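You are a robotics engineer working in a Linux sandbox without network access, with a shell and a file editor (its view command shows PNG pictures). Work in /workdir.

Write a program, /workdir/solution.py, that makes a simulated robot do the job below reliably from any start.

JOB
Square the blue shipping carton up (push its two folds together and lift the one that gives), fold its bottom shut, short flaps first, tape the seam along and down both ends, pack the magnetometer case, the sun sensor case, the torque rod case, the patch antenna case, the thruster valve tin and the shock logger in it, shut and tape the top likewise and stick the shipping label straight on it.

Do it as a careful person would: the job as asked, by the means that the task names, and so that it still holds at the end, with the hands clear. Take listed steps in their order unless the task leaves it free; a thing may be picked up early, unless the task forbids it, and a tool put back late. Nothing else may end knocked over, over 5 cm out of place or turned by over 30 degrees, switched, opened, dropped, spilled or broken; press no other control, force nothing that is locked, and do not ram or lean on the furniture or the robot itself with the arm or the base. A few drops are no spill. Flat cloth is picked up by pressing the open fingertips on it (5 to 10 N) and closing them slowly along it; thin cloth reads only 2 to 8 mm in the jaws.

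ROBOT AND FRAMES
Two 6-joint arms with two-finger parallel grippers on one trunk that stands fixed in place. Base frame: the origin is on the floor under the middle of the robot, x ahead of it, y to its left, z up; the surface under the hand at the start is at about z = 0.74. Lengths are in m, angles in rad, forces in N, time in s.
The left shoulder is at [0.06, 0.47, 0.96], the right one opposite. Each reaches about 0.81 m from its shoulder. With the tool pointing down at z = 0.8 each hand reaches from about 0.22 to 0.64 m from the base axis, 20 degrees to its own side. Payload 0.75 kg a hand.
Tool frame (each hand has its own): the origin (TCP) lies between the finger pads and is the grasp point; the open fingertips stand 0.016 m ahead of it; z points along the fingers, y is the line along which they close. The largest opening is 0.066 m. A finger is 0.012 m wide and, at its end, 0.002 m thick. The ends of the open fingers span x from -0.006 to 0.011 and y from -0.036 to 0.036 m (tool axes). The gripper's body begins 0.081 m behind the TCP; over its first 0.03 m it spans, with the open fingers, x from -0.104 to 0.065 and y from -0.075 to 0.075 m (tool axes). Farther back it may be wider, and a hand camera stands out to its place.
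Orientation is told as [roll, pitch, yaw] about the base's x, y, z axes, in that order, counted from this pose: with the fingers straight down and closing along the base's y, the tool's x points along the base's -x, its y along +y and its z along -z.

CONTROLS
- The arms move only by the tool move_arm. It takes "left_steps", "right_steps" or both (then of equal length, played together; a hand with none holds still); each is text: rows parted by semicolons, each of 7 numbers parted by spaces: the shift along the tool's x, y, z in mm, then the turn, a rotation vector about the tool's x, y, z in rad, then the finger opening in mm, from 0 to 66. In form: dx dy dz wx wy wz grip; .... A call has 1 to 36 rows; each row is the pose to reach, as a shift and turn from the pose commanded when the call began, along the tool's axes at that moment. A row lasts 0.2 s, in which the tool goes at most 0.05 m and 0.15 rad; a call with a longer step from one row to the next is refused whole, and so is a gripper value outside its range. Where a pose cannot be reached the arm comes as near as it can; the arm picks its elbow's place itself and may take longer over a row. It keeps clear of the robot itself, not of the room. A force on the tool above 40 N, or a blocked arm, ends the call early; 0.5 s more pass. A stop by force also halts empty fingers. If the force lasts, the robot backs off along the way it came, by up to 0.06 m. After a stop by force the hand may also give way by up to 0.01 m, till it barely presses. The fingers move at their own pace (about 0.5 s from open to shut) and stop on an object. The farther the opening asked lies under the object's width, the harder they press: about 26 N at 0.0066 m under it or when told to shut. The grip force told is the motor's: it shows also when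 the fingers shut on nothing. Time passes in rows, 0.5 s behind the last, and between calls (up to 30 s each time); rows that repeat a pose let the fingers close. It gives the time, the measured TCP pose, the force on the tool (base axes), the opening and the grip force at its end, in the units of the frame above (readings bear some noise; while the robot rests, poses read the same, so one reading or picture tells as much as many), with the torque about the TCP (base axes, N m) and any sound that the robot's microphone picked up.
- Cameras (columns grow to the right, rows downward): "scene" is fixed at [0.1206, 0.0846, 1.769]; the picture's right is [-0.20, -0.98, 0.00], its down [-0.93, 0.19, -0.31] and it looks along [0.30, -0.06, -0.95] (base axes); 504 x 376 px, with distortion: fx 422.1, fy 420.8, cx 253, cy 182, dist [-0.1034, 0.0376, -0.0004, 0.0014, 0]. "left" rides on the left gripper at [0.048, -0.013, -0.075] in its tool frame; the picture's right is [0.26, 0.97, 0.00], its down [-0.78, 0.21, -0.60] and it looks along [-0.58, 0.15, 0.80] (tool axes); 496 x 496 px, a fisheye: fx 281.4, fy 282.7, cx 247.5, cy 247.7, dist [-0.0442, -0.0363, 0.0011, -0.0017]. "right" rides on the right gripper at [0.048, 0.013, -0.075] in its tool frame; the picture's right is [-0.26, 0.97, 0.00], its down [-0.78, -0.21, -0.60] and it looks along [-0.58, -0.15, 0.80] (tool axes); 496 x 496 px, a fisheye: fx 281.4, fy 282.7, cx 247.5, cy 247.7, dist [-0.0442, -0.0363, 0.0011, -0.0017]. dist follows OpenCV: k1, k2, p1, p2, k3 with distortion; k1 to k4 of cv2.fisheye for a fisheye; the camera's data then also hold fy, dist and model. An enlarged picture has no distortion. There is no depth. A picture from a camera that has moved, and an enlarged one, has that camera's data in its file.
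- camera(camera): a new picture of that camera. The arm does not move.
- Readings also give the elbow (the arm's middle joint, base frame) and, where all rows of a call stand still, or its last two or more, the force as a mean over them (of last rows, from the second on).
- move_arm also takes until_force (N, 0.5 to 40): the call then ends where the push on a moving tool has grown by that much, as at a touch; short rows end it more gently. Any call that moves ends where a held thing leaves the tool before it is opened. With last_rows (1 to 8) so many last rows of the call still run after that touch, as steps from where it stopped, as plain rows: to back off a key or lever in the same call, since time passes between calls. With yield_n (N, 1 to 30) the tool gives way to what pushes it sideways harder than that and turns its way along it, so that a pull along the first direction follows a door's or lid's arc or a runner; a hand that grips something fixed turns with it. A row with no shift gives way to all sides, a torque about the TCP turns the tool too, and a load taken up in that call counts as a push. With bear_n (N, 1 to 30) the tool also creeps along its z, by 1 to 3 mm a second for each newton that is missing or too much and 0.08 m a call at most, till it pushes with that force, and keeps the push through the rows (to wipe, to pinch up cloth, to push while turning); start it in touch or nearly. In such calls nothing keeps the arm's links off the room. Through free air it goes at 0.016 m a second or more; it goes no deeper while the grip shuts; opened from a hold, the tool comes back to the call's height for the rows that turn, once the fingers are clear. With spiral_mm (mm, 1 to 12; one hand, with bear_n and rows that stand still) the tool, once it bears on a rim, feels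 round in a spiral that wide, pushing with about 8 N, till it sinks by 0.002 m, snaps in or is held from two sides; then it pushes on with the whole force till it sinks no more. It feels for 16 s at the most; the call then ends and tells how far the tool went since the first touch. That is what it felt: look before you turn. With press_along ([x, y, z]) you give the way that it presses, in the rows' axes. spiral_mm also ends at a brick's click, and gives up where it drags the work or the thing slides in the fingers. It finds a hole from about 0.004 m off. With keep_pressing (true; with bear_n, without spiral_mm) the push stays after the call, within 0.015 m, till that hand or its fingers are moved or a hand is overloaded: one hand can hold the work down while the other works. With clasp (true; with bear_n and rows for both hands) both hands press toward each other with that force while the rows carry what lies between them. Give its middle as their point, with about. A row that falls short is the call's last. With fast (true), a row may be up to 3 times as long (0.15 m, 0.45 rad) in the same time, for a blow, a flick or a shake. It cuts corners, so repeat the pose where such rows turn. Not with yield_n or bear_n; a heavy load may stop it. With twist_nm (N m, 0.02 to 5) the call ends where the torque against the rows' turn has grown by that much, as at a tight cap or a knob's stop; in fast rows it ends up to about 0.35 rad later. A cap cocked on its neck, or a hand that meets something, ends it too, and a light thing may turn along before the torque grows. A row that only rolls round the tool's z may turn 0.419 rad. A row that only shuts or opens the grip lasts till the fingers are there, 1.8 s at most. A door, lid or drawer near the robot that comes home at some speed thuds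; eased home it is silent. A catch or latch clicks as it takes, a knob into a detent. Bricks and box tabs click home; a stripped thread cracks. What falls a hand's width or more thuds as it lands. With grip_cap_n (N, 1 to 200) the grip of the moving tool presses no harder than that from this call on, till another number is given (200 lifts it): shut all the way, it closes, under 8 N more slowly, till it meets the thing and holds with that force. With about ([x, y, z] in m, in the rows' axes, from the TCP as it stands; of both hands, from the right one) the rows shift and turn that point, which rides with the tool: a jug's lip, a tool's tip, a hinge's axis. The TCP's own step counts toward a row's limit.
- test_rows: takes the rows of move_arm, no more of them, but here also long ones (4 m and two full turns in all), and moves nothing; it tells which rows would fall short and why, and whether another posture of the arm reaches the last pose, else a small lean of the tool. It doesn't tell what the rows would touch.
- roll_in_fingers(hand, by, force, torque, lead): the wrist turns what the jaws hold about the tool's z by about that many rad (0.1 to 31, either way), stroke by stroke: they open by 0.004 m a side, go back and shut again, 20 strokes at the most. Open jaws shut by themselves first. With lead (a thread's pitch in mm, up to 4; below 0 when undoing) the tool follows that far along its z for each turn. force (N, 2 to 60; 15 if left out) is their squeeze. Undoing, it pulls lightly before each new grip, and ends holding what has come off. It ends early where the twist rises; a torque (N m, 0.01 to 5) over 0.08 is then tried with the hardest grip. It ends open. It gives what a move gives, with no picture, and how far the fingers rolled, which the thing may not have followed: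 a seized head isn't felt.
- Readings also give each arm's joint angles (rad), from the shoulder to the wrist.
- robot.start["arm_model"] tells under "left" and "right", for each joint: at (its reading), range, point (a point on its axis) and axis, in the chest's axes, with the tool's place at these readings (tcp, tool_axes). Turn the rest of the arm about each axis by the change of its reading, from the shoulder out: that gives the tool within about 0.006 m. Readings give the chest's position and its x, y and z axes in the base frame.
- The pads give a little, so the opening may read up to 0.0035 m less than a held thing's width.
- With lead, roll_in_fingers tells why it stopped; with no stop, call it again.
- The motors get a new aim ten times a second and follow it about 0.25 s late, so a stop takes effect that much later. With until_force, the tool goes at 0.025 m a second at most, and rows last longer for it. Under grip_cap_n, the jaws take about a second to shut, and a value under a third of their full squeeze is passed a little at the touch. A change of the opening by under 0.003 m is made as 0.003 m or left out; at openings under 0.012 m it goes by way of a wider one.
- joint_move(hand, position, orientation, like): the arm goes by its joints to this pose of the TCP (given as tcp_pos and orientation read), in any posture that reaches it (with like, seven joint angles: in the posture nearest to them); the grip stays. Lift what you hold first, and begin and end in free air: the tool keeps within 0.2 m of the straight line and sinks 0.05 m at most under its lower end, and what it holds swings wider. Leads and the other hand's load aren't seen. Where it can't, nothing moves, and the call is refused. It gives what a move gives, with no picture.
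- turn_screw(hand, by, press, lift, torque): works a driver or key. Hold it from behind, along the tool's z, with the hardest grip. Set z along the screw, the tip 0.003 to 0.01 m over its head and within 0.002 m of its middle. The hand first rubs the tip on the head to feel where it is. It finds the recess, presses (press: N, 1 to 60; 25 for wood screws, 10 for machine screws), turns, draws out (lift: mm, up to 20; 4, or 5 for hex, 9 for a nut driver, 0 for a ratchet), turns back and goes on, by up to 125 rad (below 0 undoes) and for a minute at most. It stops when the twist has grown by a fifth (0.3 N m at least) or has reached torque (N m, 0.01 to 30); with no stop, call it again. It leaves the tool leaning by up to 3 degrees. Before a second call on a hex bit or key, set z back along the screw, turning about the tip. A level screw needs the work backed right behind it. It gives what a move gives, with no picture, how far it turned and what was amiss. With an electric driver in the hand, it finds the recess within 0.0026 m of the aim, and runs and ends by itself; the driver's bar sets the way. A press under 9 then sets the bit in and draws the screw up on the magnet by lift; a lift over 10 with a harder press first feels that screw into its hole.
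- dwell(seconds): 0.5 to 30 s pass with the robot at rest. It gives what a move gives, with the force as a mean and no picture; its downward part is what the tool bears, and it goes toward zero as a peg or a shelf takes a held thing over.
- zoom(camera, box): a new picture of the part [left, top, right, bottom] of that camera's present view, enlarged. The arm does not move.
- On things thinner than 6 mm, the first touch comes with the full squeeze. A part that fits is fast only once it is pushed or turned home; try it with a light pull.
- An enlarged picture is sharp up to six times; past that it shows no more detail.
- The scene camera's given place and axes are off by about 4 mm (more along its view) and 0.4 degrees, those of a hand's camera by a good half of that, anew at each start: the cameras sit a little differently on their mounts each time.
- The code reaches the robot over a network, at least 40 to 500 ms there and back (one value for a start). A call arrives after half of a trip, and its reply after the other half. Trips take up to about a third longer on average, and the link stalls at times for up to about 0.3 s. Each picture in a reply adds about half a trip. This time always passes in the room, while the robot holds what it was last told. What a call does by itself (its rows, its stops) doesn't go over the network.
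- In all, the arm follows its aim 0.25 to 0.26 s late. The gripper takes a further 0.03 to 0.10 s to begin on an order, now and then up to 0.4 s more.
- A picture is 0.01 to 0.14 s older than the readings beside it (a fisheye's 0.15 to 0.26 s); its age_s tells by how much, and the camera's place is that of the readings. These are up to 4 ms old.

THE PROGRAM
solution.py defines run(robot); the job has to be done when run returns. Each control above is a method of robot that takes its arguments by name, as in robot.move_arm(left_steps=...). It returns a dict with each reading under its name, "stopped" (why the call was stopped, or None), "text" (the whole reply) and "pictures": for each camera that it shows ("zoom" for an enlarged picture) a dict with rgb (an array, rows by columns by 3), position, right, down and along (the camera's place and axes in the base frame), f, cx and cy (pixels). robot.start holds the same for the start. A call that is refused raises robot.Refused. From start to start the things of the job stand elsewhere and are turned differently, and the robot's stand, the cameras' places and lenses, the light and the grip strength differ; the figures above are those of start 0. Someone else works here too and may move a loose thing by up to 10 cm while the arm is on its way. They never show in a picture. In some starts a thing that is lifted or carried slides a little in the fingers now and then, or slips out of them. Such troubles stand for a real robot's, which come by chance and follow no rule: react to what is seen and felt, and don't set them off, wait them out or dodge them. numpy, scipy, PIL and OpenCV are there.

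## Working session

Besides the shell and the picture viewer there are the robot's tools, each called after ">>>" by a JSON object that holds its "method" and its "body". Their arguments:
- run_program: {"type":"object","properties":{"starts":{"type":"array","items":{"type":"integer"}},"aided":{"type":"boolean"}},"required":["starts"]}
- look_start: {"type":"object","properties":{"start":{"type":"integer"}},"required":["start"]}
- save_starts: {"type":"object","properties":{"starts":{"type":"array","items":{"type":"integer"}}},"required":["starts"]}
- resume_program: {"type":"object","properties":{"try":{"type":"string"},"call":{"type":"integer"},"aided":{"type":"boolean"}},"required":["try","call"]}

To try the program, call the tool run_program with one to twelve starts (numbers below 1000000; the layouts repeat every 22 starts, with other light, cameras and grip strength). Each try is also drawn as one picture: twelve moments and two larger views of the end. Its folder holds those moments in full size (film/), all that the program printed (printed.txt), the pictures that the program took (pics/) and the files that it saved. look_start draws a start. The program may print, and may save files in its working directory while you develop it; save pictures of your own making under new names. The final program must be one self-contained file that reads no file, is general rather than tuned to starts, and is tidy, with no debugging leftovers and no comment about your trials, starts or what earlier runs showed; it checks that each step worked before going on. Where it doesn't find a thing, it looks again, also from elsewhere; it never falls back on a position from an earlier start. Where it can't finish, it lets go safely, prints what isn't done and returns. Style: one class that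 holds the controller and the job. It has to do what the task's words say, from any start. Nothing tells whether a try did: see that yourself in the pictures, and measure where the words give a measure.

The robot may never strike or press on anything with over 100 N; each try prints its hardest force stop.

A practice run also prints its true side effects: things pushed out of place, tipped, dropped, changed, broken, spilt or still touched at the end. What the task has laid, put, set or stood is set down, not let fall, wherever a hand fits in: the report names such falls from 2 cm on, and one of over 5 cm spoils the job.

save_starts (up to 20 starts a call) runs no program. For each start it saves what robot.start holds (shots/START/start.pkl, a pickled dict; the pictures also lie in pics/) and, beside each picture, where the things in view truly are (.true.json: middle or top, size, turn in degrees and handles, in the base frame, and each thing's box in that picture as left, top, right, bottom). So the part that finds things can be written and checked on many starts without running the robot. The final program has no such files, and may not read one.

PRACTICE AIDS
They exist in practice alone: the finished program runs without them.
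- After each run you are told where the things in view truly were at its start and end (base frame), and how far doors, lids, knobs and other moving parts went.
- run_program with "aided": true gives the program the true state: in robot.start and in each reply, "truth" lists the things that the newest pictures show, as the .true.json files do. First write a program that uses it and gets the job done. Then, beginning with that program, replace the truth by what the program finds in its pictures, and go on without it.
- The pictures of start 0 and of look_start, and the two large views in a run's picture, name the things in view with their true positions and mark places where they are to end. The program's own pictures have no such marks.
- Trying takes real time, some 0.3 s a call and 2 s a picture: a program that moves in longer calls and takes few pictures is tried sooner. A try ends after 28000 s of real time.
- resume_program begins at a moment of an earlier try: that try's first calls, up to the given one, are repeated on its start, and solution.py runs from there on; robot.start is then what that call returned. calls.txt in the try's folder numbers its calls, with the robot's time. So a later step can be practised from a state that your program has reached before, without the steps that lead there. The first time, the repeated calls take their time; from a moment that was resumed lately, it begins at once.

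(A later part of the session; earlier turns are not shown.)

```bash
cd /workdir/src; cat 10_sight.py 40_seeing.py
```

```text
# ---------------------------------------------------------------- pictures
# A view is an enlarged picture, which has no distortion: rgb, the camera's pose, its focal length and its centre.

def camera_pose(picture):
    return pose(picture["position"], np.column_stack([picture[axis] for axis in ("right", "down", "along")]))


def project(view, points):
    """The pixels at which a view shows some points."""
    p = apply(inverse(view["pose"]), points)
    return view["centre"] + view["f"] * p[..., :2] / np.maximum(p[..., 2:], 0.004)


def on_level(view, pixels, z):
    """The points at a height that a view shows at some pixels."""
    rays = np.c_[(np.reshape(pixels, (-1, 2)) - view["centre"]) / view["f"], np.ones(np.size(pixels) // 2)]
    rays, eye = rays @ view["pose"][:3, :3].T, view["pose"][:3, 3]
    return eye + rays * (z - eye[2]) / rays[:, 2:]


def lens_pixels(lens, p):
    """Where points, given in a camera's own axes, lie in its plain picture."""
    off = np.linalg.norm(p[:, :2], axis=1, keepdims=True) + 1e-9
    r = np.minimum(np.arctan2(off, p[:, 2:]), 1.1)
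    if lens.get("model") != "fisheye":
        r = np.tan(r)
    k1, k2 = lens.get("dist", (0, 0))[:2]
    return vec(lens["cx"], lens["cy"]) + lens["f"] * p[:, :2] / off * r * (1 + k1 * r ** 2 + k2 * r ** 4)


def sample(image, pixels):
    at = np.asarray(pixels, np.float32).reshape(-1, pixels.shape[-2], 2)
    values = cv2.remap(image, at, None, cv2.INTER_LINEAR, borderMode=cv2.BORDER_REPLICATE)
    return values.reshape(pixels.shape[:-1] + image.shape[2:])


def filled(shape, outlines):
    """A mask in which the convex hull of each set of pixels is filled."""
    mask = np.zeros(shape, np.uint8)
    for outline in np.clip(outlines, -8000, 8000):
        cv2.fillConvexPoly(mask, cv2.convexHull(np.round(outline * 8).astype(np.int32)), 255, shift=3)
    return mask


def silhouette(view, boxes):
    points = corners(boxes)
    ahead = (apply(inverse(view["pose"]), points)[..., 2] > 0.01).sum(1) >= 4
    return filled(view["rgb"].shape[:2], project(view, points[ahead]))


def rim(view, boxes, count=140):
    """Points on the outline of boxes: their edges, their shares along these, and their normals in the picture."""
    mask = silhouette(view, boxes)
    contours = cv2.findContours(mask, cv2.RETR_LIST, cv2.CHAIN_APPROX_NONE)[0]
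    pixels = np.vstack([c[:, 0] for c in contours] + [np.zeros((2, 2))])
    pixels = pixels[::1 + len(pixels) // count]
    ends = corners(boxes)[:, EDGES].reshape(-1, 2, 3)
    a, b = project(view, ends).transpose(1, 0, 2)
    share = np.clip(((pixels[:, None] - a) * (b - a)).sum(2) / (((b - a) ** 2).sum(1) + 1e-9), 0, 1)
    miss = np.linalg.norm(a + share[..., None] * (b - a) - pixels[:, None], axis=2)
    edge = miss.argmin(1)
    share = share[np.arange(len(edge)), edge]
    normal = unit((b - a)[edge, ::-1] * (1, -1) + 1e-9)
    across = sample(mask, pixels[:, None] + normal[:, None] * vec(-5, -2.5, 2.5, 5)[:, None]) > 127
    good = (across[:, :2] != across[:, 2:][:, ::-1]).all(1) & (across[:, 0] == across[:, 1]) & (miss.min(1) < 1.5)
    near, far = np.maximum(apply(inverse(view["pose"]), ends[edge])[..., 2].T, 0.004)
    share = share * near / (share * near + (1 - share) * far)
    return edge[good], share[good, None], (normal * np.where(across[:, :1], 1, -1))[good]


def rim_points(boxes, edge, share):
    ends = corners(boxes)[:, EDGES].reshape(-1, 2, 3)[edge]
    return ends[:, 0] * (1 - share) + ends[:, 1] * share


def find_edges(view, likeness, pixels, normals, reach):
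    """How far along its normal each pixel is from where the likeness ends (or nan), and whether it is in sight."""
    step = np.maximum(reach / 10, 1)
    t = np.arange(-14, 15)
    at = pixels[:, None] + normals[:, None] * (step[:, None] * t)[..., None]
    like, colour = sample(likeness, at), sample(view["rgb"].astype(np.float32), at)
    hidden = (sample(view["hidden"], at) > 0) | (at < 1).any(2) | (at > np.subtract(likeness.shape[::-1], 2)).any(2)
    k, rows = np.arange(4, len(t) - 4), np.arange(len(pixels))
    blind = hidden[:, k - 3] | hidden[:, k] | hidden[:, k + 3]
    drop = np.where(blind, 0, sum(like[:, k - j] - like[:, k + j] for j in (1, 2, 3)) / 3)
    best = (drop - 0.25 * np.abs(t[k]) * (step / reach)[:, None]).argmax(1)
    strip = colour[rows[:, None], k[best, None] + np.arange(-4, 5)]
    inner, outer = strip[:, :2].mean(1, keepdims=True), strip[:, -2:].mean(1, keepdims=True)
    cover = ((strip[:, 2:7] - outer) * (inner - outer)).sum(2) / (((inner - outer) ** 2).sum(2) + 1)
    offset = (t[k[best]] - 2.5 + np.clip(cover, 0, 1).sum(1)) * step
    return np.where(drop[rows, best] > 0.4, offset, np.nan), ~blind[:, len(k) // 2]


HUES = {CARTON: (210, 25), BOARD: (210, 25), GUN: (15, 30), TAPE: (30, 20), MAGNETOMETER: (137, 30),
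        SUN_SENSOR: (48, 12), ROD: (260, 25), LOGGER: (23, 13)}  # each coloured thing's hue and its spread, in degrees


def circle(middle, radius):
    return middle + [radius * heading(turn) for turn in np.radians(np.arange(0, 360, 10))]


def tin_lids(view, image):
    """The middles of grey lids that bear the tin's white label, which shows more plainly than a lid's own edge."""
    z, light = TABLE + ITEMS[TIN][2], image.min(2)
    scale = view["f"] / math.dist(on_level(view, np.divide(light.shape[::-1], 2), z)[0], view["pose"][:3, 3])
    fine, close, wide = [np.ones((1 + 2 * round(size * scale / 2),) * 2, np.uint8) for size in (0.004, 0.012, 0.04)]
    ground = cv2.morphologyEx(cv2.morphologyEx(light, cv2.MORPH_CLOSE, fine), cv2.MORPH_OPEN, wide)
    white = (light > 0.72 * cv2.dilate(light, close)) & (light > 1.35 * ground)
    for outline in cv2.findContours(np.uint8(white), cv2.RETR_LIST, cv2.CHAIN_APPROX_SIMPLE)[0]:
        middle, sides, _ = cv2.minAreaRect(np.float32(on_level(view, outline, z)[:, :2] * 1000))
        if np.allclose(sorted(sides), (24, 34), atol=4.5):
            middle = vec(*np.divide(middle, 1000), z)
            lid = sample(image, project(view, circle(middle, 0.022))) / np.percentile(sample(light, outline[:, 0]), 90)
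            if 0.25 < np.median(lid.max(1)) < 0.58 and np.median(np.ptp(lid, axis=1)) < 0.2:
                yield middle


def likeness(name, view):
    """How much each pixel looks like a thing, from 0 to 1. Colours are taken relative to the light table."""
    image = cv2.GaussianBlur(view["rgb"].astype(np.float32), (0, 0), 0.7)
    plain = image[np.ptp(image, axis=2) < 0.25 * image.max(2)]
    if len(plain) > 1000:
        image = image * 160 / np.percentile(plain, 75, axis=0).astype(np.float32)
    hue, saturation, value = cv2.split(cv2.cvtColor(image / 160, cv2.COLOR_RGB2HSV))
    if name == TIN:
        grey = np.clip((0.75 - value) / 0.22, 0, 1) * np.clip((0.25 - saturation) / 0.1, 0, 1) * (value > 0.28)
        for middle in tin_lids(view, image):
            lid, near = [filled(grey.shape, [project(view, circle(middle, radius))]) > 0 for radius in (0.024, 0.036)]
            grey[near] = lid[near]
        return grey
    if name == LABEL:
        return np.clip((image.min(2) / 160 - 0.4) / 0.45, 0, 1)
    saturation *= value / (value + 0.08)
    vivid, dark = np.clip((saturation - 0.15) / 0.2, 0, 1), np.clip((0.55 - value) / 0.25, 0, 1)
    own = dark * (value < 0.3) * (1 - vivid)
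    if name != ANTENNA:
        own = vivid * np.clip((HUES[name][1] - np.abs(wrap(hue - HUES[name][0], 360))) / 5, 0, 1)
    if name in (*ITEMS, BOARD):
        band = 2 + int(0.005 * view["f"] / (view["pose"][2, 3] - TABLE))
        return np.maximum(vivid, dark) * (cv2.dilate(cv2.blur(own, (2, 2)), None, iterations=band) > 0.3)
    return np.maximum(own, dark * (1 - vivid)) if name == GUN else own


def around(point, reach):
    """The square area round a point, as two corners."""
    return np.array([point[:2] - reach, point[:2] + reach])


def level_grid(low, high, cell, z):
    x, y = np.meshgrid(*[np.arange(a, b, cell) for a, b in zip(low, high)])
    return np.stack([x, y, np.full_like(x, z)], axis=2)


def likely_places(view, like, boxes, middle, area, turns):
    """The best few (score, x, y, turn) in an area at which boxes, turned about a middle, would match a view."""
    size = np.linalg.norm(corners(boxes) - middle, axis=2).max()
    cell = max(0.0015, size / 60)
    half = int(1.6 * size / cell) + 5
    grid = level_grid(area[0] - half * cell, area[1] + half * cell, cell, middle[2])
    pixels = project(view, grid)
    level = sample(like, pixels) * (sample(view["hidden"], pixels) == 0)
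    ray = grid.mean((0, 1)) - view["pose"][:3, 3]
    scores = []
    for turn in turns:
        points = (corners(boxes) - middle) @ rot(UP * turn).T
        mask = filled((2 * half + 1,) * 2, (points - points[..., 2:] * ray / ray[2])[..., :2] / cell + half) // 255
        inner, outer = mask - cv2.erode(mask, None, iterations=3), cv2.dilate(mask, None, iterations=4) - mask
        scores.append(cv2.filter2D(level, -1, inner / inner.sum() - outer / outer.sum())[half:-half, half:-half])
    best, places = np.max(scores, axis=0), []
    while len(places) < 3 and best.max() > 0.12:
        row, column = np.unravel_index(best.argmax(), best.shape)
        turn = turns[np.argmax([score[row, column] for score in scores])]
        places.append((best[row, column], *grid[row + half, column + half, :2], turn))
        cv2.circle(best, (int(column), int(row)), half // 2, 0, -1)
    return places


def table_edge(view):
    """The x of the table's near edge: the last place, going away from the robot, where the level grows much lighter."""
    grid = level_grid((0.12, -0.45), (0.4, 0.45), 0.002, TABLE)
    light = sample(view["rgb"].max(2).astype(np.float32), project(view, grid))
    rise = np.median(light[:, 5:] - light[:, :-5], axis=0) / np.median(light[:, -20:])
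    return grid[0, 2 + np.flatnonzero(rise >= min(0.1, rise.max()))[-1], 0]


# What is estimated on the way: each arm's zero points and the play in its joints, each camera's shift and turn on
# its mount, each thing's shift and turn from where it was taken to be, and the carton's shear and upper flaps.
SCENE, FOLDS = "scene", "folds"
SPREADS = {FOLDS: np.ones(5), ("mount", SCENE): vec(0.003, 0.003, 0.006, 0.005, 0.005, 0.005),
           **{("mount", hand): vec(0.0015, 0.0015, 0.0015, 0.003, 0.003, 0.003) for hand in HANDS},
           **{("zero", hand): vec(0.015, 0.012, 0.012, 0.045, 0.04, 0.04) for hand in HANDS},
           **{("play", hand): vec(0.003, 0.003, 0.003, 0.005, 0.005, 0.005) for hand in HANDS},
           **{name: np.ones(6) for name in (CARTON, *SHAPES)}}
PART = {key: slice(end - len(spread), end)
        for (key, spread), end in zip(SPREADS.items(), np.cumsum([len(s) for s in SPREADS.values()]))}
EXACT = 1e-4  # the spread of what is taken as known
ENOUGH = 0.55  # the share of its outline that has to fit for a thing to count as seen
LYING, STANDING = [0.15] + [0.02] * 4, [0.04] + [0.15] * 4  # how unsure a guess at the shear and the flaps is

    # ------------------------------------------------------------ seeing

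    def forget(self, key, spread=None, value=0):
        """Begin anew with one part of the estimate."""
        part = PART[key]
        self.state[part] = value
        self.doubt[part], self.doubt[:, part] = 0, 0
        self.doubt[part, part] = np.diag(np.square(SPREADS[key] if spread is None else spread))

    def expect(self, name, T, shift=0.03, turn=0.3):
        """Take a thing to lie at about this pose, unsure only of its place and its turn on the level."""
        self.base[name] = T
        self.forget(name, vec(shift, shift, 5 * EXACT, EXACT, EXACT, EXACT if name == TIN else turn))

    def where(self, name, state=None):
        """A thing's pose, as the estimate has it."""
        change, T = (self.state if state is None else state)[PART[name]], self.base[name]
        return shifted(turned(T, change[3:], T[:3, 3]), change[:3])

    def boxes(self, name, state=None, seen=False):
        """A thing's boxes, or those of them whose outline is looked for."""
        T = self.where(name, state)
        if name != CARTON:
            return placed(T, (OUTLINES if seen else SHAPES)[name])
        shear, *upper = (self.state if state is None else state)[PART[FOLDS]]
        boxes = placed(T, carton_boxes(shear, upper, self.lower_flaps))
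        boxes[:, 0, 2] += TABLE - corners(boxes)[..., 2].min() + T[2, 3] - self.base[name][2, 3]
        return boxes

    def touches_table(self, hand):
        """Correct the estimate by the hand's lower fingertip lying on the table, unless it is too far off for that."""
        T, points, axes = chain(hand, self.read_joints(hand) + self.offsets(hand))
        tip = min(apply(T, np.outer((-1, 1), (0, self.gap(hand) / 2 + 0.002, 0))), key=lambda p: p[2])
        if abs(TABLE - tip[2]) < 0.005:
            slope = np.zeros(len(self.state))
            slope[PART["zero", hand]] = slope[PART["play", hand]] = np.cross(axes, tip - points)[:, 2]
            gain = self.doubt @ slope / (slope @ self.doubt @ slope + 0.0003 ** 2)
            self.state += gain * (TABLE - tip[2])
            self.doubt -= np.outer(gain, slope @ self.doubt)

    def true_camera(self, view, state):
        """The pose that the camera of a view truly had, and how the estimate shifts and turns that."""
        camera, T, frame = view["camera"], view["told"], view["told"][:3, :3]
        effect = np.zeros((6, len(state)))
        if camera != SCENE:
            q = view["joints"] + state[PART["zero", camera]] + state[PART["play", camera]]
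            hand, points, axes = chain(camera, q)
            T = hand @ inverse(forward(camera, view["joints"])) @ T
            frame = T[:3, :3]
            by_joints = np.c_[np.cross(axes, T[:3, 3] - points), axes].T
            effect[:, PART["zero", camera]] = effect[:, PART["play", camera]] = by_joints
        effect[:, PART["mount", camera]] = np.kron(np.eye(2), frame)
        mount = state[PART["mount", camera]]
        return T @ pose(mount[:3], rot(mount[3:])), effect

    def view(self, camera, points=None, margin=0.03):
        """An enlarged picture that takes in these points, or all there is to see."""
        lens = self.lenses[camera]
        size = np.array(lens["rgb"].shape[1::-1])
        low, high = np.zeros(2), size - 1.0
        if camera != SCENE:
            self.call("dwell", seconds=0.5)
        if points is not None:
            T = camera_pose(lens) if camera == SCENE else self.at(camera) @ self.mounts[camera]
            p = apply(inverse(T), np.reshape(points, (-1, 3)))
            pixels = lens_pixels(lens, (p[:, None] + CORNERS * (margin, margin, 0)).reshape(-1, 3))
            middle, half = (pixels.min(0) + pixels.max(0)) / 2, np.maximum(np.ptp(pixels, axis=0) / 2, size / 14)
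            low, high = np.clip(middle - half, 0, size - 41), np.clip(middle + half, 40, size - 1)
        picture = self.call("zoom", camera=camera, box=[int(v) for v in (*low, *high)])["pictures"]["zoom"]
        view = dict(camera=camera, rgb=picture["rgb"], told=camera_pose(picture), f=picture["f"],
                    centre=vec(picture["cx"], picture["cy"]), joints=camera in HANDS and self.read_joints(camera))
        view["pose"] = self.true_camera(view, self.state)[0]
        body = {hand: arm_balls(hand, self.read_joints(hand) + self.offsets(hand), self.gap(hand), *self.held[hand])
                for hand in HANDS}
        if camera != SCENE:
            body[camera] = body[camera][:2 * len(FINGER)]
        balls = np.vstack(list(body.values()))
        cubes = np.concatenate([balls[:, None, :3], view["pose"][:3, :3].T * balls[:, 3, None, None]], axis=1)
        view["hidden"] = silhouette(view, cubes)
        return view

    def fit(self, name, view, reach, shown=0.35):
        """Lay a thing's outline, of which at least some share has to be shown, on a view.

        Gives the share of it that fits, the estimate and that one's doubt.
        """
        free = np.r_[PART[name], PART[FOLDS]] if name == CARTON else np.r_[PART[name]]
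        view, state, like = dict(view), self.state.copy(), likeness(name, view)
        if name in ITEMS or (name, view["camera"]) == (GUN, SCENE):
            before_it = self.boxes(CARTON)[slice(None) if view["camera"] == SCENE else UPPER_FLAPS]
            view["hidden"] = view["hidden"] | silhouette(view, grown(before_it, 0.003))
        known = np.linalg.inv(self.doubt)
        for reach in np.geomspace(max(reach, 0.004), 0.003, 3 + int(reach ** 0.5 * 25)):
            view["pose"], effect = self.true_camera(view, state)
            boxes = self.boxes(name, state, True)
            edge, share, normals = rim(view, boxes)
            if len(edge) < 12:
                return 0, self.state, self.doubt
            points = rim_points(boxes, edge, share)
            local = apply(inverse(view["pose"]), points)
            pixel = local[:, 2] / view["f"]
            miss, in_sight = find_edges(view, like, project(view, points), normals, np.maximum(reach / pixel, 3))
            found, miss = np.isfinite(miss), np.nan_to_num(miss) * pixel
            across = np.c_[normals, -(normals * local[:, :2]).sum(1) / local[:, 2]] @ view["pose"][:3, :3].T
            slope = -np.c_[across, np.cross(points - view["pose"][:3, 3], across)] @ effect
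            for i in free[np.diag(self.doubt)[free] > 2 * EXACT ** 2]:
                nudged = self.boxes(name, state + 1e-5 * (np.arange(len(state)) == i), True)
                slope[:, i] = ((rim_points(nudged, edge, share) - points) * across).sum(1) / 1e-5
            noise, step = np.hypot(0.0015, pixel) + (reach - 0.003) / 2, np.zeros(len(state))
            for _ in range(4):
                weight = found / noise ** 2 / (1 + ((miss - slope @ step) / np.maximum(reach / 3, pixel)) ** 2)
                sureness = known + slope.T * weight @ slope
                step = np.linalg.solve(sureness, slope.T @ (weight * miss) + known @ (self.state - state))
            state += step
        fits = found & (np.abs(miss - slope @ step) < 0.0015 + pixel)
        return fits.sum() / max(in_sight.sum(), shown * len(edge)), state, np.linalg.inv(sureness)

    def see(self, name, camera=SCENE, reach=0.03, shown=0.35):
        """Look at a thing that is about where it is taken to be. Tells whether it was seen there."""
        view = self.view(camera, corners(self.boxes(name)), reach + 0.01)
        share, state, doubt = self.fit(name, view, reach, shown)
        if share >= ENOUGH:
            self.state, self.doubt = state, doubt
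        return share >= ENOUGH

    def looks_like(self, name, points, camera=SCENE, margin=0.03):
        """How much each of some points looks like a thing, from 0 to 1, in a new picture."""
        view = self.view(camera, points, margin)
        return sample(likeness(name, view), project(view, points))

    def gaze(self, hand, point, distance, lean, roll):
        """Joint angles at which the hand's camera has a point ahead of the fingers; lean is outward and sideways."""
        out = unit((point - SHOULDER[hand]) * (1, 1, 0))
        along = unit(out * math.tan(lean[0]) + np.cross(UP, out) * math.tan(lean[1]) - UP)
        T = facing(point - along * distance, along, x=-rot(UP * roll) @ out)
        return solve(hand, T @ pose((-0.03, 0, 0)))

    def look_from_above(self, hand, point, distance, lean=(0.2, 0), roll=0.0):
        """Bring the hand's camera over a point, leaning outward as far as the reach needs. Tells whether it could."""
        gap = self.room(hand)
        for further, more in itertools.product((0, 0.06, 0.12), (0, 0.2, 0.4, 0.6)):
            q = self.gaze(hand, point, distance + further, (lean[0] + more, lean[1]), roll)
            if q is not None and gap(q) > 0.04:
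                self.travel(hand, q)
                return True
        return False

    def scan(self, camera, area, side=0.55):
        """Views of an area of the table, given by two corners, tile by tile."""
        counts = np.ceil(np.ptp(area, axis=0) / side).astype(int)
        size = np.ptp(area, axis=0) / counts
        tiles = [area[0] + size * index + np.outer((0, 1), size) for index in np.ndindex(*counts)]
        return [(self.view(camera, corners(box((*tile.mean(0), TABLE + 0.04), (*size, 0.08))), 0.05), tile)
                for tile in tiles]

    def seek(self, name, scan):
        """Try the places in a scan that look most like a thing. Tells whether it is at one of them."""
        before = self.state.copy(), self.doubt.copy(), self.base[name]
        turns = np.radians({CARTON: np.arange(-48, 49, 3), GUN: np.arange(0, 360, 4), LABEL: np.arange(-60, 61, 5),
                            BOARD: np.arange(-30, 31, 2), TIN: [0]}.get(name, np.arange(0, 180, 10)))
        self.loosen(name)
        camera, places = scan[0][0]["camera"], []
        for T in ways_to_lie(name) if name in self.fallen else [self.where(name)]:
            self.expect(name, T)
            for view, tile in scan:
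                found = likely_places(view, likeness(name, view), self.boxes(name, seen=True), T[:3, 3], tile, turns)
                places += [(score, pose((x, y, T[2, 3]), rot(UP * turn) @ T[:3, :3])) for score, x, y, turn in found
                           if x > self.edge]
        for _, T in sorted(places, key=lambda place: -place[0])[:4]:
            self.expect(name, T, 0.015, 0.15)
            reach = 0.015 if camera in HANDS else 0.012 if name in (CARTON, GUN) else 0.008
            if self.see(name, camera, reach, shown=0.35 if name == CARTON else 0.8):
                self.fallen.discard(name)
                return True
        self.state, self.doubt, self.base[name] = before
        return False

    def find(self, name, area, scan=None):
        """Search an area for a thing: with the scene camera, with the arms out of its way, and from the hands."""
        if self.seek(name, scan or self.scan(SCENE, area)):
            return
        free = [hand for hand in HANDS if not self.held[hand] and np.linalg.norm(self.lag(hand)) < 0.015]
        self.park(*free)
        if self.seek(name, self.scan(SCENE, area, 0.35)):
            return
        points = level_grid(np.maximum(area[0], (self.edge, -1)) + 0.03, area[1], 0.12, TABLE).reshape(-1, 3)
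        for point in sorted(points, key=lambda point: math.dist(point[:2], np.mean(area, 0))):
            for hand in sorted(free, key=lambda hand: math.dist(SHOULDER[hand], point))[:1]:
                self.park(*[other for other in free if other != hand])
                if self.look_from_above(hand, point, 0.3) and self.seek(name, self.scan(hand, around(point, 0.1))):
                    return
        self.park(*free)
        if not self.seek(name, self.scan(SCENE, WORKTOP)):
            raise Failed(f"the {name} is nowhere to be seen")

    def behind_carton(self, name):
        """Tells whether the carton is in the way of the scene camera's view of a thing on the table."""
        middle = self.where(name)[:3, 3]
        sight = beads((middle, camera_pose(self.lenses[SCENE])[:3, 3], 0.015))
        return name in (*ITEMS, GUN) and clearance(sight, self.boxes(CARTON)) < 0

    def check_place(self, name, surely=False):
        """Make sure of where a thing is, which someone may have moved. Tells whether it is where it was.

        Unless it has to be sure, a thing behind the carton is left to be looked at by the hand that takes it.
        """
        T = self.where(name)
        self.loosen(name, 0.005, 0.05)
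        if name in self.fallen or not (self.see(name, SCENE, 0.012) or self.behind_carton(name) and not surely):
            self.find(name, around(T[:3, 3], 0.15))
        return not self.has_moved(name, T)

    def expect_carton(self, T, folds, spread=STANDING):
        """Guess at the carton's pose and its folds' angles. Flaps that have never been folded stand quite straight."""
        straight = np.r_[False, np.abs(folds[1:]) < 15]
        self.expect(CARTON, T, 0.02, 0.1)
        self.forget(FOLDS, np.where(straight, 0.02, spread), np.where(straight, 0, np.radians(folds)))

    def see_guesses(self, guesses, spread=STANDING):
        """Find the carton by the best of some guesses at its pose and at the angles of its shear and upper flaps."""
        view, fits = self.view(SCENE, [T[:3, 3] for T, _ in guesses], 0.24), []
        for search in (False, True):
            for T, folds in guesses:
                self.expect_carton(T, folds, spread)
                if search:
                    self.seek(CARTON, [(view, around(T[:3, 3], 0.15))])
                fits.append((*self.fit(CARTON, view, 0.01 if search else 0.025), self.base[CARTON]))
                if fits[-1][0] > 0.78:
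                    break
            share, self.state, self.doubt, self.base[CARTON] = max(fits, key=lambda fit: fit[0])
            if share > 0.7:
                return
        self.check_place(CARTON)

    def look_round(self):
        """Make sure of where the loose things lie."""
        names = [name for name in (*ITEMS, GUN) if name in self.base]
        view = self.view(SCENE, [self.where(name)[:3, 3] for name in names], 0.1)
        for name in names:
            self.loosen(name, 0.003, 0.03)
            if self.fit(name, view, 0.008)[0] < ENOUGH:
                self.check_place(name)

    def loosen(self, name, shift=0.03, turn=0.3):
        """Allow that a thing has shifted and turned on the level."""
        T = self.where(name)
        self.expect(name, pose((*T[:2, 3], self.base[name][2, 3]), T[:3, :3]), shift, turn)

    def survey(self):
        """Find all that the job needs, and what stands round it."""
        self.park(*sorted(HANDS, key=lambda hand: abs(self.at(hand)[1, 3]), reverse=True))
        whole = self.view(SCENE, corners(box((0.5, 0, TABLE), (0.75, 1, 0))))
        self.edge = table_edge(whole)
        self.forget(FOLDS, [0.003] + [EXACT] * 4, (rad(2), 0, 0, 0, 0))
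        self.expect(CARTON, facing((0.4, 0, TABLE), (-1, 0, 0), x=(0, 1, 0)))
        middle = np.array(((0.25, -0.35), (0.65, 0.2)))
        self.find(CARTON, middle, [(whole, middle)])
        for names, area in ((ITEMS, ((0.22, -0.25), (0.74, 0.6))), ((GUN, LABEL), ((0.32, -0.68), (0.82, -0.2)))):
            scan = self.scan(SCENE, area)
            for name in names:
                self.expect(name, pose((*np.mean(area, 0), TABLE + HEIGHTS[name])))
                self.find(name, area, scan)
        self.fixtures["feeder"] = placed(self.where(LABEL), FEEDER)
        behind = np.array(((0.55, -0.35), (0.9, 0.35)))
        self.expect(BOARD, pose((*behind.mean(0), TABLE + HEIGHTS[BOARD])))
        if not (self.seek(BOARD, [(whole, behind)]) or self.seek(BOARD, self.scan(SCENE, behind))):
            del self.base[BOARD]

    def calibrate(self):
        """Learn where the joints' zero points truly are from each hand's views of the flat carton."""
        for hand, side in SIDES:
            seen = 0
            for along, distance, lean, roll in ((0.05, 0.26, (0.3, 0), 0.9), (0.12, 0.17, (0.1, 0.5), -0.3),
                                                (0, 0.18, (0.7, 0), 0), (0.08, 0.2, (0.2, -0.5), 1.3)):
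                point = apply(self.where(CARTON), (along * side, 0, 0))
                if self.look_from_above(hand, point, distance, (lean[0], lean[1] * side), roll * side):
                    seen += (self.see(CARTON, hand, 0.035)
                             or not self.check_place(CARTON) and self.see(CARTON, hand, 0.035))
            self.park(hand)
            if not seen:
                raise Failed(f"the {hand} hand's camera doesn't show the carton")

    def approach(self, name, plan):
        """Bring hands near a thing, as plan() gives their joint angles and openings, and see that it is still there."""
        for _ in range(4):
            goals = plan()
            for hand, (q, opening) in goals.items():
                self.travel(hand, q, opening)
            before = self.where(name)
            self.loosen(name, 0.004, 0.03)
            seen = [self.see(name, hand, 0.01) for hand in goals]
            if (any(seen) or self.see(name, SCENE, 0.01)) and not self.has_moved(name, before):
                return
            self.park(*goals)
            self.check_place(name, surely=True)
        raise Failed(f"the {name} isn't where it was seen")

    def has_moved(self, name, before, by=0.014):
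        return name in self.fallen or np.dot(apart(before, self.where(name)), (1, 0.05)) > by
```

```bash
cd /workdir/src; cat 30_motion.py 80_job.py
```

```text
class Packer:
    """The controller and the job."""

    def __init__(self, robot):
        self.robot, self.reading, self.heard, self.stopped = robot, robot.start, [], None
        self.lenses = robot.start["pictures"]
        self.mounts = {hand: inverse(self.read_pose(hand)) @ camera_pose(self.lenses[hand]) for hand in HANDS}

        # The estimate, its covariance, and for each thing that lies about the pose from which its part is counted.
        self.state = np.zeros(sum(len(spread) for spread in SPREADS.values()))
        self.doubt = np.diag(np.concatenate(list(SPREADS.values())) ** 2)
        self.base = {}
        self.fixtures = {"platform": PLATFORM, "table": box((0.7, 0, TABLE - 0.1), (1.1, 2.4, 0.2))}
        self.edge, self.gun_place, self.lower_flaps, self.fallen = None, None, 0, set()

        # For each hand: its last command, the joint angles meant by that, and the way each joint last turned.
        self.sent, self.joints, self.side = {}, {}, {}
        self.grip, self.load = dict.fromkeys(HANDS, OPEN), dict.fromkeys(HANDS, NO_LOAD)

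        # For each hand what it holds, by name and as balls; for each such thing the hand's pose on it, and its place.
        self.holding, self.held = dict.fromkeys(HANDS), {hand: [] for hand in HANDS}
        self.holds, self.taken_from = {GUN: GUN_HOLD}, {}

        # What planning has chosen: how easy its last choice is, and how the hands are held at the folds and the label.
        self.ease, self.stance, self.skew, self.peeled = 0, {}, 0, None
        self.random = np.random.default_rng(0)
        for hand in HANDS:
            self.hold_still(hand)

    # ------------------------------------------------------------ moving

    def call(self, control, **arguments):
        """Use a control of the robot, and keep its readings and the sounds that it tells of."""
        reply = getattr(self.robot, control)(**arguments)
        if "left_tcp_pos" in reply:
            self.reading = reply
        self.heard += re.findall(r"\b(?:rip|snap|thud)\b", reply["text"])
        return reply

    def read_pose(self, hand):
        R = Rotation.from_euler("xyz", self.reading[hand + "_orientation"]).as_matrix() @ FINGERS_DOWN
        return backed(pose(self.reading[hand + "_tcp_pos"], R), -TIP)

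    def read_joints(self, hand):
        q = np.delete(self.reading[hand + "_joint angles"], 2) * JOINT_SIGN[hand]
        exact = solve(hand, self.read_pose(hand), q)
        return q if exact is None else exact

    def hold_still(self, hand):
        """Command the hand to stay where it is, so that the pose that further rows start from is known."""
        q = self.joints[hand] = self.read_joints(hand)
        self.side[hand] = np.zeros(6)
        self.sent[hand] = forward(hand, q + drag(hand, q, self.side[hand], self.load[hand]))
        T = backed(self.sent[hand], TIP)
        self.call("joint_move", hand=hand, position=T[:3, 3].tolist(),
                  orientation=Rotation.from_matrix(T[:3, :3] @ FINGERS_DOWN).as_euler("xyz").tolist(),
                  like=np.insert(q * JOINT_SIGN[hand], 2, 0).tolist())

    def offsets(self, hand):
        """By how much the joints' true angles differ from their readings."""
        return self.state[PART["zero", hand]] + self.state[PART["play", hand]]

    def at(self, hand):
        """Where the hand truly is."""
        return forward(hand, self.read_joints(hand) + self.offsets(hand))

    def aim(self, hand):
        """Where the hand was last told to be."""
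        return forward(hand, self.joints[hand] + self.offsets(hand))

    def lag(self, hand):
        """How far something holds the fingertips off their aim."""
        return self.at(hand)[:3, 3] - self.aim(hand)[:3, 3]

    def gap(self, hand):
        return self.reading[hand + "_finger_gap"]

    def send(self, rows, **options):
        """Play rows of (joint angles, opening) for one hand or both. Tells whether they ran to their end."""
        aims = {}
        for hand in rows:
            aims[hand] = [(self.sent[hand], self.grip[hand])]
            for q, opening in rows[hand]:
                self.side[hand] = np.clip(self.side[hand] + (q - self.joints[hand]) / 0.0015, -1, 1)
                self.joints[hand], self.grip[hand] = q, opening
                aims[hand].append((forward(hand, q + drag(hand, q, self.side[hand], self.load[hand])), opening))
        fine = {hand: [] for hand in rows}
        for i in range(len(aims[hand]) - 1):
            steps = [apart(backed(a[i][0], TIP), backed(a[i + 1][0], TIP)) for a in aims.values()]
            parts = 1 + int((np.array(steps) / (0.048, 0.145)).max())
            for hand, a in aims.items():
                fine[hand] += [(blend(a[i][0], a[i + 1][0], (k + 1) / parts), a[i + 1][1]) for k in range(parts)]
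        for first in range(0, len(fine[hand]), 36):
            text = {}
            for hand in rows:
                origin, lines = inverse(backed(self.sent[hand], TIP)), []
                for T, opening in fine[hand][first:first + 36]:
                    step = origin @ backed(T, TIP)
                    numbers = [*step[:3, 3] * 1000, *rotvec(step[:3, :3]), min(opening, OPEN) * 1000]
                    lines.append(" ".join(f"{n:.5f}" for n in numbers))
                    self.sent[hand] = T
                text[hand + "_steps"] = "; ".join(lines)
            reply = self.call("move_arm", **text, **options)
            self.stopped, short = reply["stopped"], "out of reach" in reply["text"]
            for hand in HANDS if self.stopped else rows if short else ():
                self.hold_still(hand)
            for hand, name in self.holding.items():
                if name and ("left the tool" in str(self.stopped) if name == LABEL else self.gap(hand) < 0.008):
                    self.lose(hand)
            if self.stopped or short:
                return False
        return True

    def move(self, paths, speed=0.15, rest=0, **options):
        """Lead one hand or both through key poses, each a pose or a pair of pose and opening."""
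        keys = {}
        for hand, path in paths.items():
            keys[hand] = [(self.aim(hand), self.grip[hand])]
            for key in path if isinstance(path, list) else [path]:
                keys[hand].append(key if isinstance(key, tuple) else (key, keys[hand][-1][1]))
        rows = {hand: [(self.joints[hand], None)] for hand in paths}
        for i in range(len(keys[hand]) - 1):
            steps = np.array([apart(k[i][0], k[i + 1][0]) for k in keys.values()])
            parts = 1 + int((steps / (0.2 * speed, min(0.125, 1.2 * speed))).max())
            for part in range(parts):
                goals = {hand: self.joints_for(hand, blend(k[i][0], k[i + 1][0], (part + 1) / parts), rows[hand][-1][0])
                         for hand, k in keys.items()}
                shoulder = max(abs(q[1] - rows[hand][-1][0][1]) for hand, q in goals.items())
                for hand, q in goals.items():
                    between = np.linspace(rows[hand][-1][0], q, 2 + int(shoulder / (0.4 * speed + 0.002)))
                    rows[hand] += [(q, keys[hand][i + 1][1]) for q in between[1:]]
        return self.send({hand: r[1:] + r[-1:] * rest for hand, r in rows.items()}, **options)

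    def joints_for(self, hand, T, near):
        """What the joints have to read for the hand to be at a pose, or as near as it gets to one just out of reach."""
        T = shifted(T, unit(SHOULDER[hand] - backed(T, HAND)[:3, 3]) * np.clip(0.004 - spare_reach(hand, T), 0, 0.008))
        q = solve(hand, T, near + self.offsets(hand))
        if q is None:
            raise Failed(f"the {hand} hand can't reach {np.round(T[:3, 3], 2)}")
        return q - self.offsets(hand)

    def pressing(self, hand, T, force):
        """The aim that makes the soft arm push with a force while its fingertips are at a pose."""
        q = solve(hand, T, self.posture(hand))
        if q is None:
            return T
        _, points, axes = chain(hand, q)
        return forward(hand, q + COMPLIANCE * (np.cross(T[:3, 3] - points, force) * axes).sum(1))

    def set_grip(self, openings, **options):
        return self.send({hand: [(self.joints[hand], g)] * 3 for hand, g in openings.items()}, **options)

    def hold(self, hand, name, hold):
        """Note that a hand, at a pose in a thing's frame, has taken that thing up."""
        self.holding[hand], self.holds[name] = name, hold
        self.held[hand] = [balls_round(placed(inverse(hold), SHAPES[name]))]
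        self.taken_from.setdefault(name, self.where(name))
        del self.base[name]

    def lose(self, hand):
        """Note that what a hand held has slipped out, and break the step off."""
        name = self.holding[hand]
        self.expect(name, resting_on(self.at(hand) @ inverse(self.holds[name]), self.taken_from[name]))
        self.fallen.add(name)
        self.let_go(hand, 0.04)
        raise Failed(f"the {name} slipped out of the {hand} hand")

    def let_go(self, hand, opening):
        self.taken_from.pop(self.holding[hand], None)
        self.holding[hand], self.held[hand], self.load[hand] = None, [], NO_LOAD
        self.set_grip({hand: opening}, grip_cap_n=200)

    # ------------------------------------------------------------ finding a way

    def surroundings(self, *but):
        """The boxes of all that is known to stand about, save the things named."""
        return np.vstack([boxes for name, boxes in self.fixtures.items() if name not in but]
                         + [self.boxes(name) for name in self.base if name not in but])

    def posture(self, hand):
        """The true joint angles that the arm was last told to take."""
        return self.joints[hand] + self.offsets(hand)

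    def room(self, hand, *but, opening=None, laden=True):
        """A function of the arm's joint angles: its gap to all but the things named. An arm named counts as parked."""
        boxes, other = self.surroundings(*but), OTHER[hand]
        posture = PARK[other] if other in but else self.posture(other)
        other = arm_balls(other, posture, self.grip[other], *self.held[other])

        def gap(q):
            balls = arm_balls(hand, q, self.grip[hand] if opening is None else opening, *self.held[hand] * laden)
            return min(clearance(balls, boxes), (cdist(balls[:, :3], other[:, :3]) - balls[:, 3:] - other[:, 3]).min())
        return gap

    def way(self, hand, goal, opening, margin):
        """The shortest clear way to some joint angles that is found among postures round its two ends."""
        start, gap = self.posture(hand), self.room(hand, opening=opening)
        ends = [(forward(hand, q), q, gap(q)) for q in (start, goal)]

        def clear(q):
            T = forward(hand, q)
            needed = min(margin, *[own - 0.004 + 6 * margin * np.dot(apart(T, end), (1, 0.1)) for end, _, own in ends])
            return joint_room(q) > 0.03 and gap(q) > needed

        def stops():
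            for end, q, _ in ends:
                for by in (0.06, 0.12, 0.2):
                    for T in (backed(end, by), shifted(end, UP * by), shifted(backed(end, by), UP * by)):
                        yield solve(hand, T, q)
            for _ in range(60):
                q = start + (goal - start) * self.random.random()
                q[:3] += (PARK[hand] - q)[:3] * self.random.random(3) ** 2
                yield q + self.random.normal(0, 0.2, 6)

        nodes, checked, more = [start, goal], {}, stops()
        while True:
            cost = cdist(np.multiply(nodes, SWING), np.multiply(nodes, SWING)) + 0.05
            for pair, good in checked.items():
                cost[pair] *= good
            before, route = dijkstra(cost, indices=0, return_predecessors=True)[1], [1]
            while route[0] > 0:
                route.insert(0, before[route[0]])
            if route[0] < 0:
                fresh = [q for q in more if q is not None and clear(q)]
                if not fresh:
                    return None
                nodes += fresh
                continue
            for pair in zip(route, route[1:]):
                if pair not in checked:
                    checked[pair] = all(map(clear, np.linspace(*[nodes[i] for i in pair], 3 + int(cost[pair] / 0.02))))
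                if not checked[pair]:
                    break
            else:
                return [nodes[i] for i in route]

    def travel(self, hand, goal, opening=None, near=None, speed=0.2):
        """Take the hand through free air to a pose or to joint angles."""
        q = goal if np.ndim(goal) == 1 else solve(hand, goal, near)
        opening = self.grip[hand] if opening is None else opening
        for _ in range(3):
            ways = (self.way(hand, q, opening, margin) for margin in (0.035, 0.025, 0.018, 0.012) if q is not None)
            way = next(filter(None, ways), None)
            if not way:
                raise Failed(f"there is no clear way for the {hand} hand")
            self.forget(("play", hand))
            rows = []
            for a, b in zip(way, way[1:]):
                poses = [forward(hand, between) for between in np.linspace(a, b, 9)]
                parts = 1 + int(8 * (np.array(list(map(apart, poses, poses[1:]))) / (0.2 * speed, 0.65 * speed)).max())
                rows += [(between - self.offsets(hand), opening) for between in np.linspace(a, b, parts + 1)[1:]]
            if self.send({hand: rows}) and np.abs(self.read_joints(hand) - self.joints[hand]).max() < 1:
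                return
            if self.stopped:
                break
            self.hold_still(hand)
        raise Failed(f"the {hand} hand was stopped on its way")

    def park(self, *hands):
        """Take arms to their sides, out of the way and out of the scene camera's view."""
        for hand in hands:
            if np.abs(self.joints[hand] - PARK[hand]).max() > 0.2:
                self.travel(hand, PARK[hand])

    def easiest(self, what, choices, paths, *but, least=0, most=0.9, **hand_as):
        """Of several choices the one whose paths, given for each hand, are easiest; the earlier of equal ones.

        Gives that choice and, for each hand, the joint angles to begin with; self.ease tells how easy it is.
        """
        gaps = {hand: self.room(hand, *HANDS, *but, **hand_as) for hand in HANDS}
        self.ease, best = least, None
        for choice in choices:
            if self.ease >= most:
                break
            tried = {hand: rehearse(hand, poses, gaps[hand], least=self.ease) for hand, poses in paths(choice).items()}
            ease = min(most, *[ease for ease, _ in tried.values()])
            if ease > self.ease * (1.05 if best else 1):
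                self.ease, best = ease, (choice, {hand: q for hand, (_, q) in tried.items()})
        if not best:
            raise Failed(f"there is no room to {what}")
        return best

    def ease_of(self, *searches, most=0.9):
        """How easy the hardest of several things is, each given as the choices and paths for easiest()."""
        try:
            for choices, paths, opening in searches:
                self.easiest("", choices, paths, CARTON, opening=opening, most=most)
                most = self.ease
        except Failed:
            return 0
        return most

    # ------------------------------------------------------------ the job

    def shut_and_tape(self):
        """Fold the upper flaps, the short ones first, and tape them, going on from where they are seen to be."""
        half_done = [(a, 88, b, 88) for a, b in ((0, 0), (48, 48), (90, 48), (48, 90))]
        self.see_carton(self.flaps(), *half_done, (0, 0, 0, 0))
        if self.flaps()[1::2].min() < 76:
            self.fold_short_flaps()
        if self.flaps()[::2].max() < 20:
            self.slide_open(ASLANT, self.ease_of_taping)
        self.fold_long_flaps()
        self.take_gun()
        self.lay_tape()

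    def turn_over(self):
        """Stand the carton on its taped bottom, where it is easy to pack."""
        if not self.lower_flaps:
            self.lower_flaps = SQUARE
            self.expect_carton(self.where(CARTON) @ rolled(180), (90, 0, 0, 0, 0))
        self.make_room()
        self.stand_up(self.ease_of_packing)

    def clear_hands(self):
        """Draw the hands back from what they touch, lay down what they hold, and park them."""
        for hand in sorted(HANDS, key=lambda hand: bool(self.holding[hand])):
            name, T = self.holding[hand], self.at(hand)
            if not name and self.reading[hand + "_grip_force"] > 5:
                self.let_go(hand, self.gap(hand) + 0.015)
            path = [T, backed(T, 0.008), shifted(backed(T, 0.012), UP * 0.06)]
            if T[2, 3] < 1 and rehearse(hand, path, start=self.posture(hand))[0]:
                self.move({hand: path}, 0.06)
            if name == GUN:
                self.lift_gun()
                self.put_gun_back()
            elif name in ITEMS:
                self.put_aside(hand)
            self.park(hand)

    def attempt(self, step, *arguments):
        """Do a step. After a mishap, clear the hands and begin it anew. Tells whether it got done."""
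        for again in range(4):
            try:
                if again:
                    self.clear_hands()
                step(*arguments)
                return True
            except (Failed, self.robot.Refused, LookupError, ValueError, cv2.error) as mishap:
                print(f"Mishap: {mishap}.")
        return False

    def steps(self):
        """The job, as (what it is in words, the step, its arguments)."""
        return [("find the things", self.survey), ("check the arms by their cameras", self.calibrate),
                ("make room", self.make_room), ("square the carton up", self.square_up),
                ("stand it bottom up", self.stand_up), ("shut and tape its bottom", self.shut_and_tape),
                ("put the tape gun down", self.return_gun), ("turn the carton over", self.turn_over),
                *[("pack the " + name, self.pack, name) for name in ITEMS],
                ("shut and tape the top", self.shut_and_tape), ("put the tape gun back", self.return_gun),
                ("stick the label on", self.label), ("see that the label is straight", self.check_label)]

    def do_job(self):
        """Do the steps in their order, up to one that fails; a tape gun that is astray doesn't hold up the rest."""
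        undone, stuck = [], False
        for words, step, *arguments in self.steps():
            if stuck or not self.attempt(step, *arguments):
                undone.append(words)
                stuck = stuck or step != self.return_gun
        if self.holding[RIGHT] == LABEL:
            self.attempt(self.return_label)
        self.attempt(self.clear_hands)
        print(f"Not done: {'; '.join(undone)}." if undone else "The carton is packed, taped and labelled.")


def run(robot):
    Packer(robot).do_job()
```

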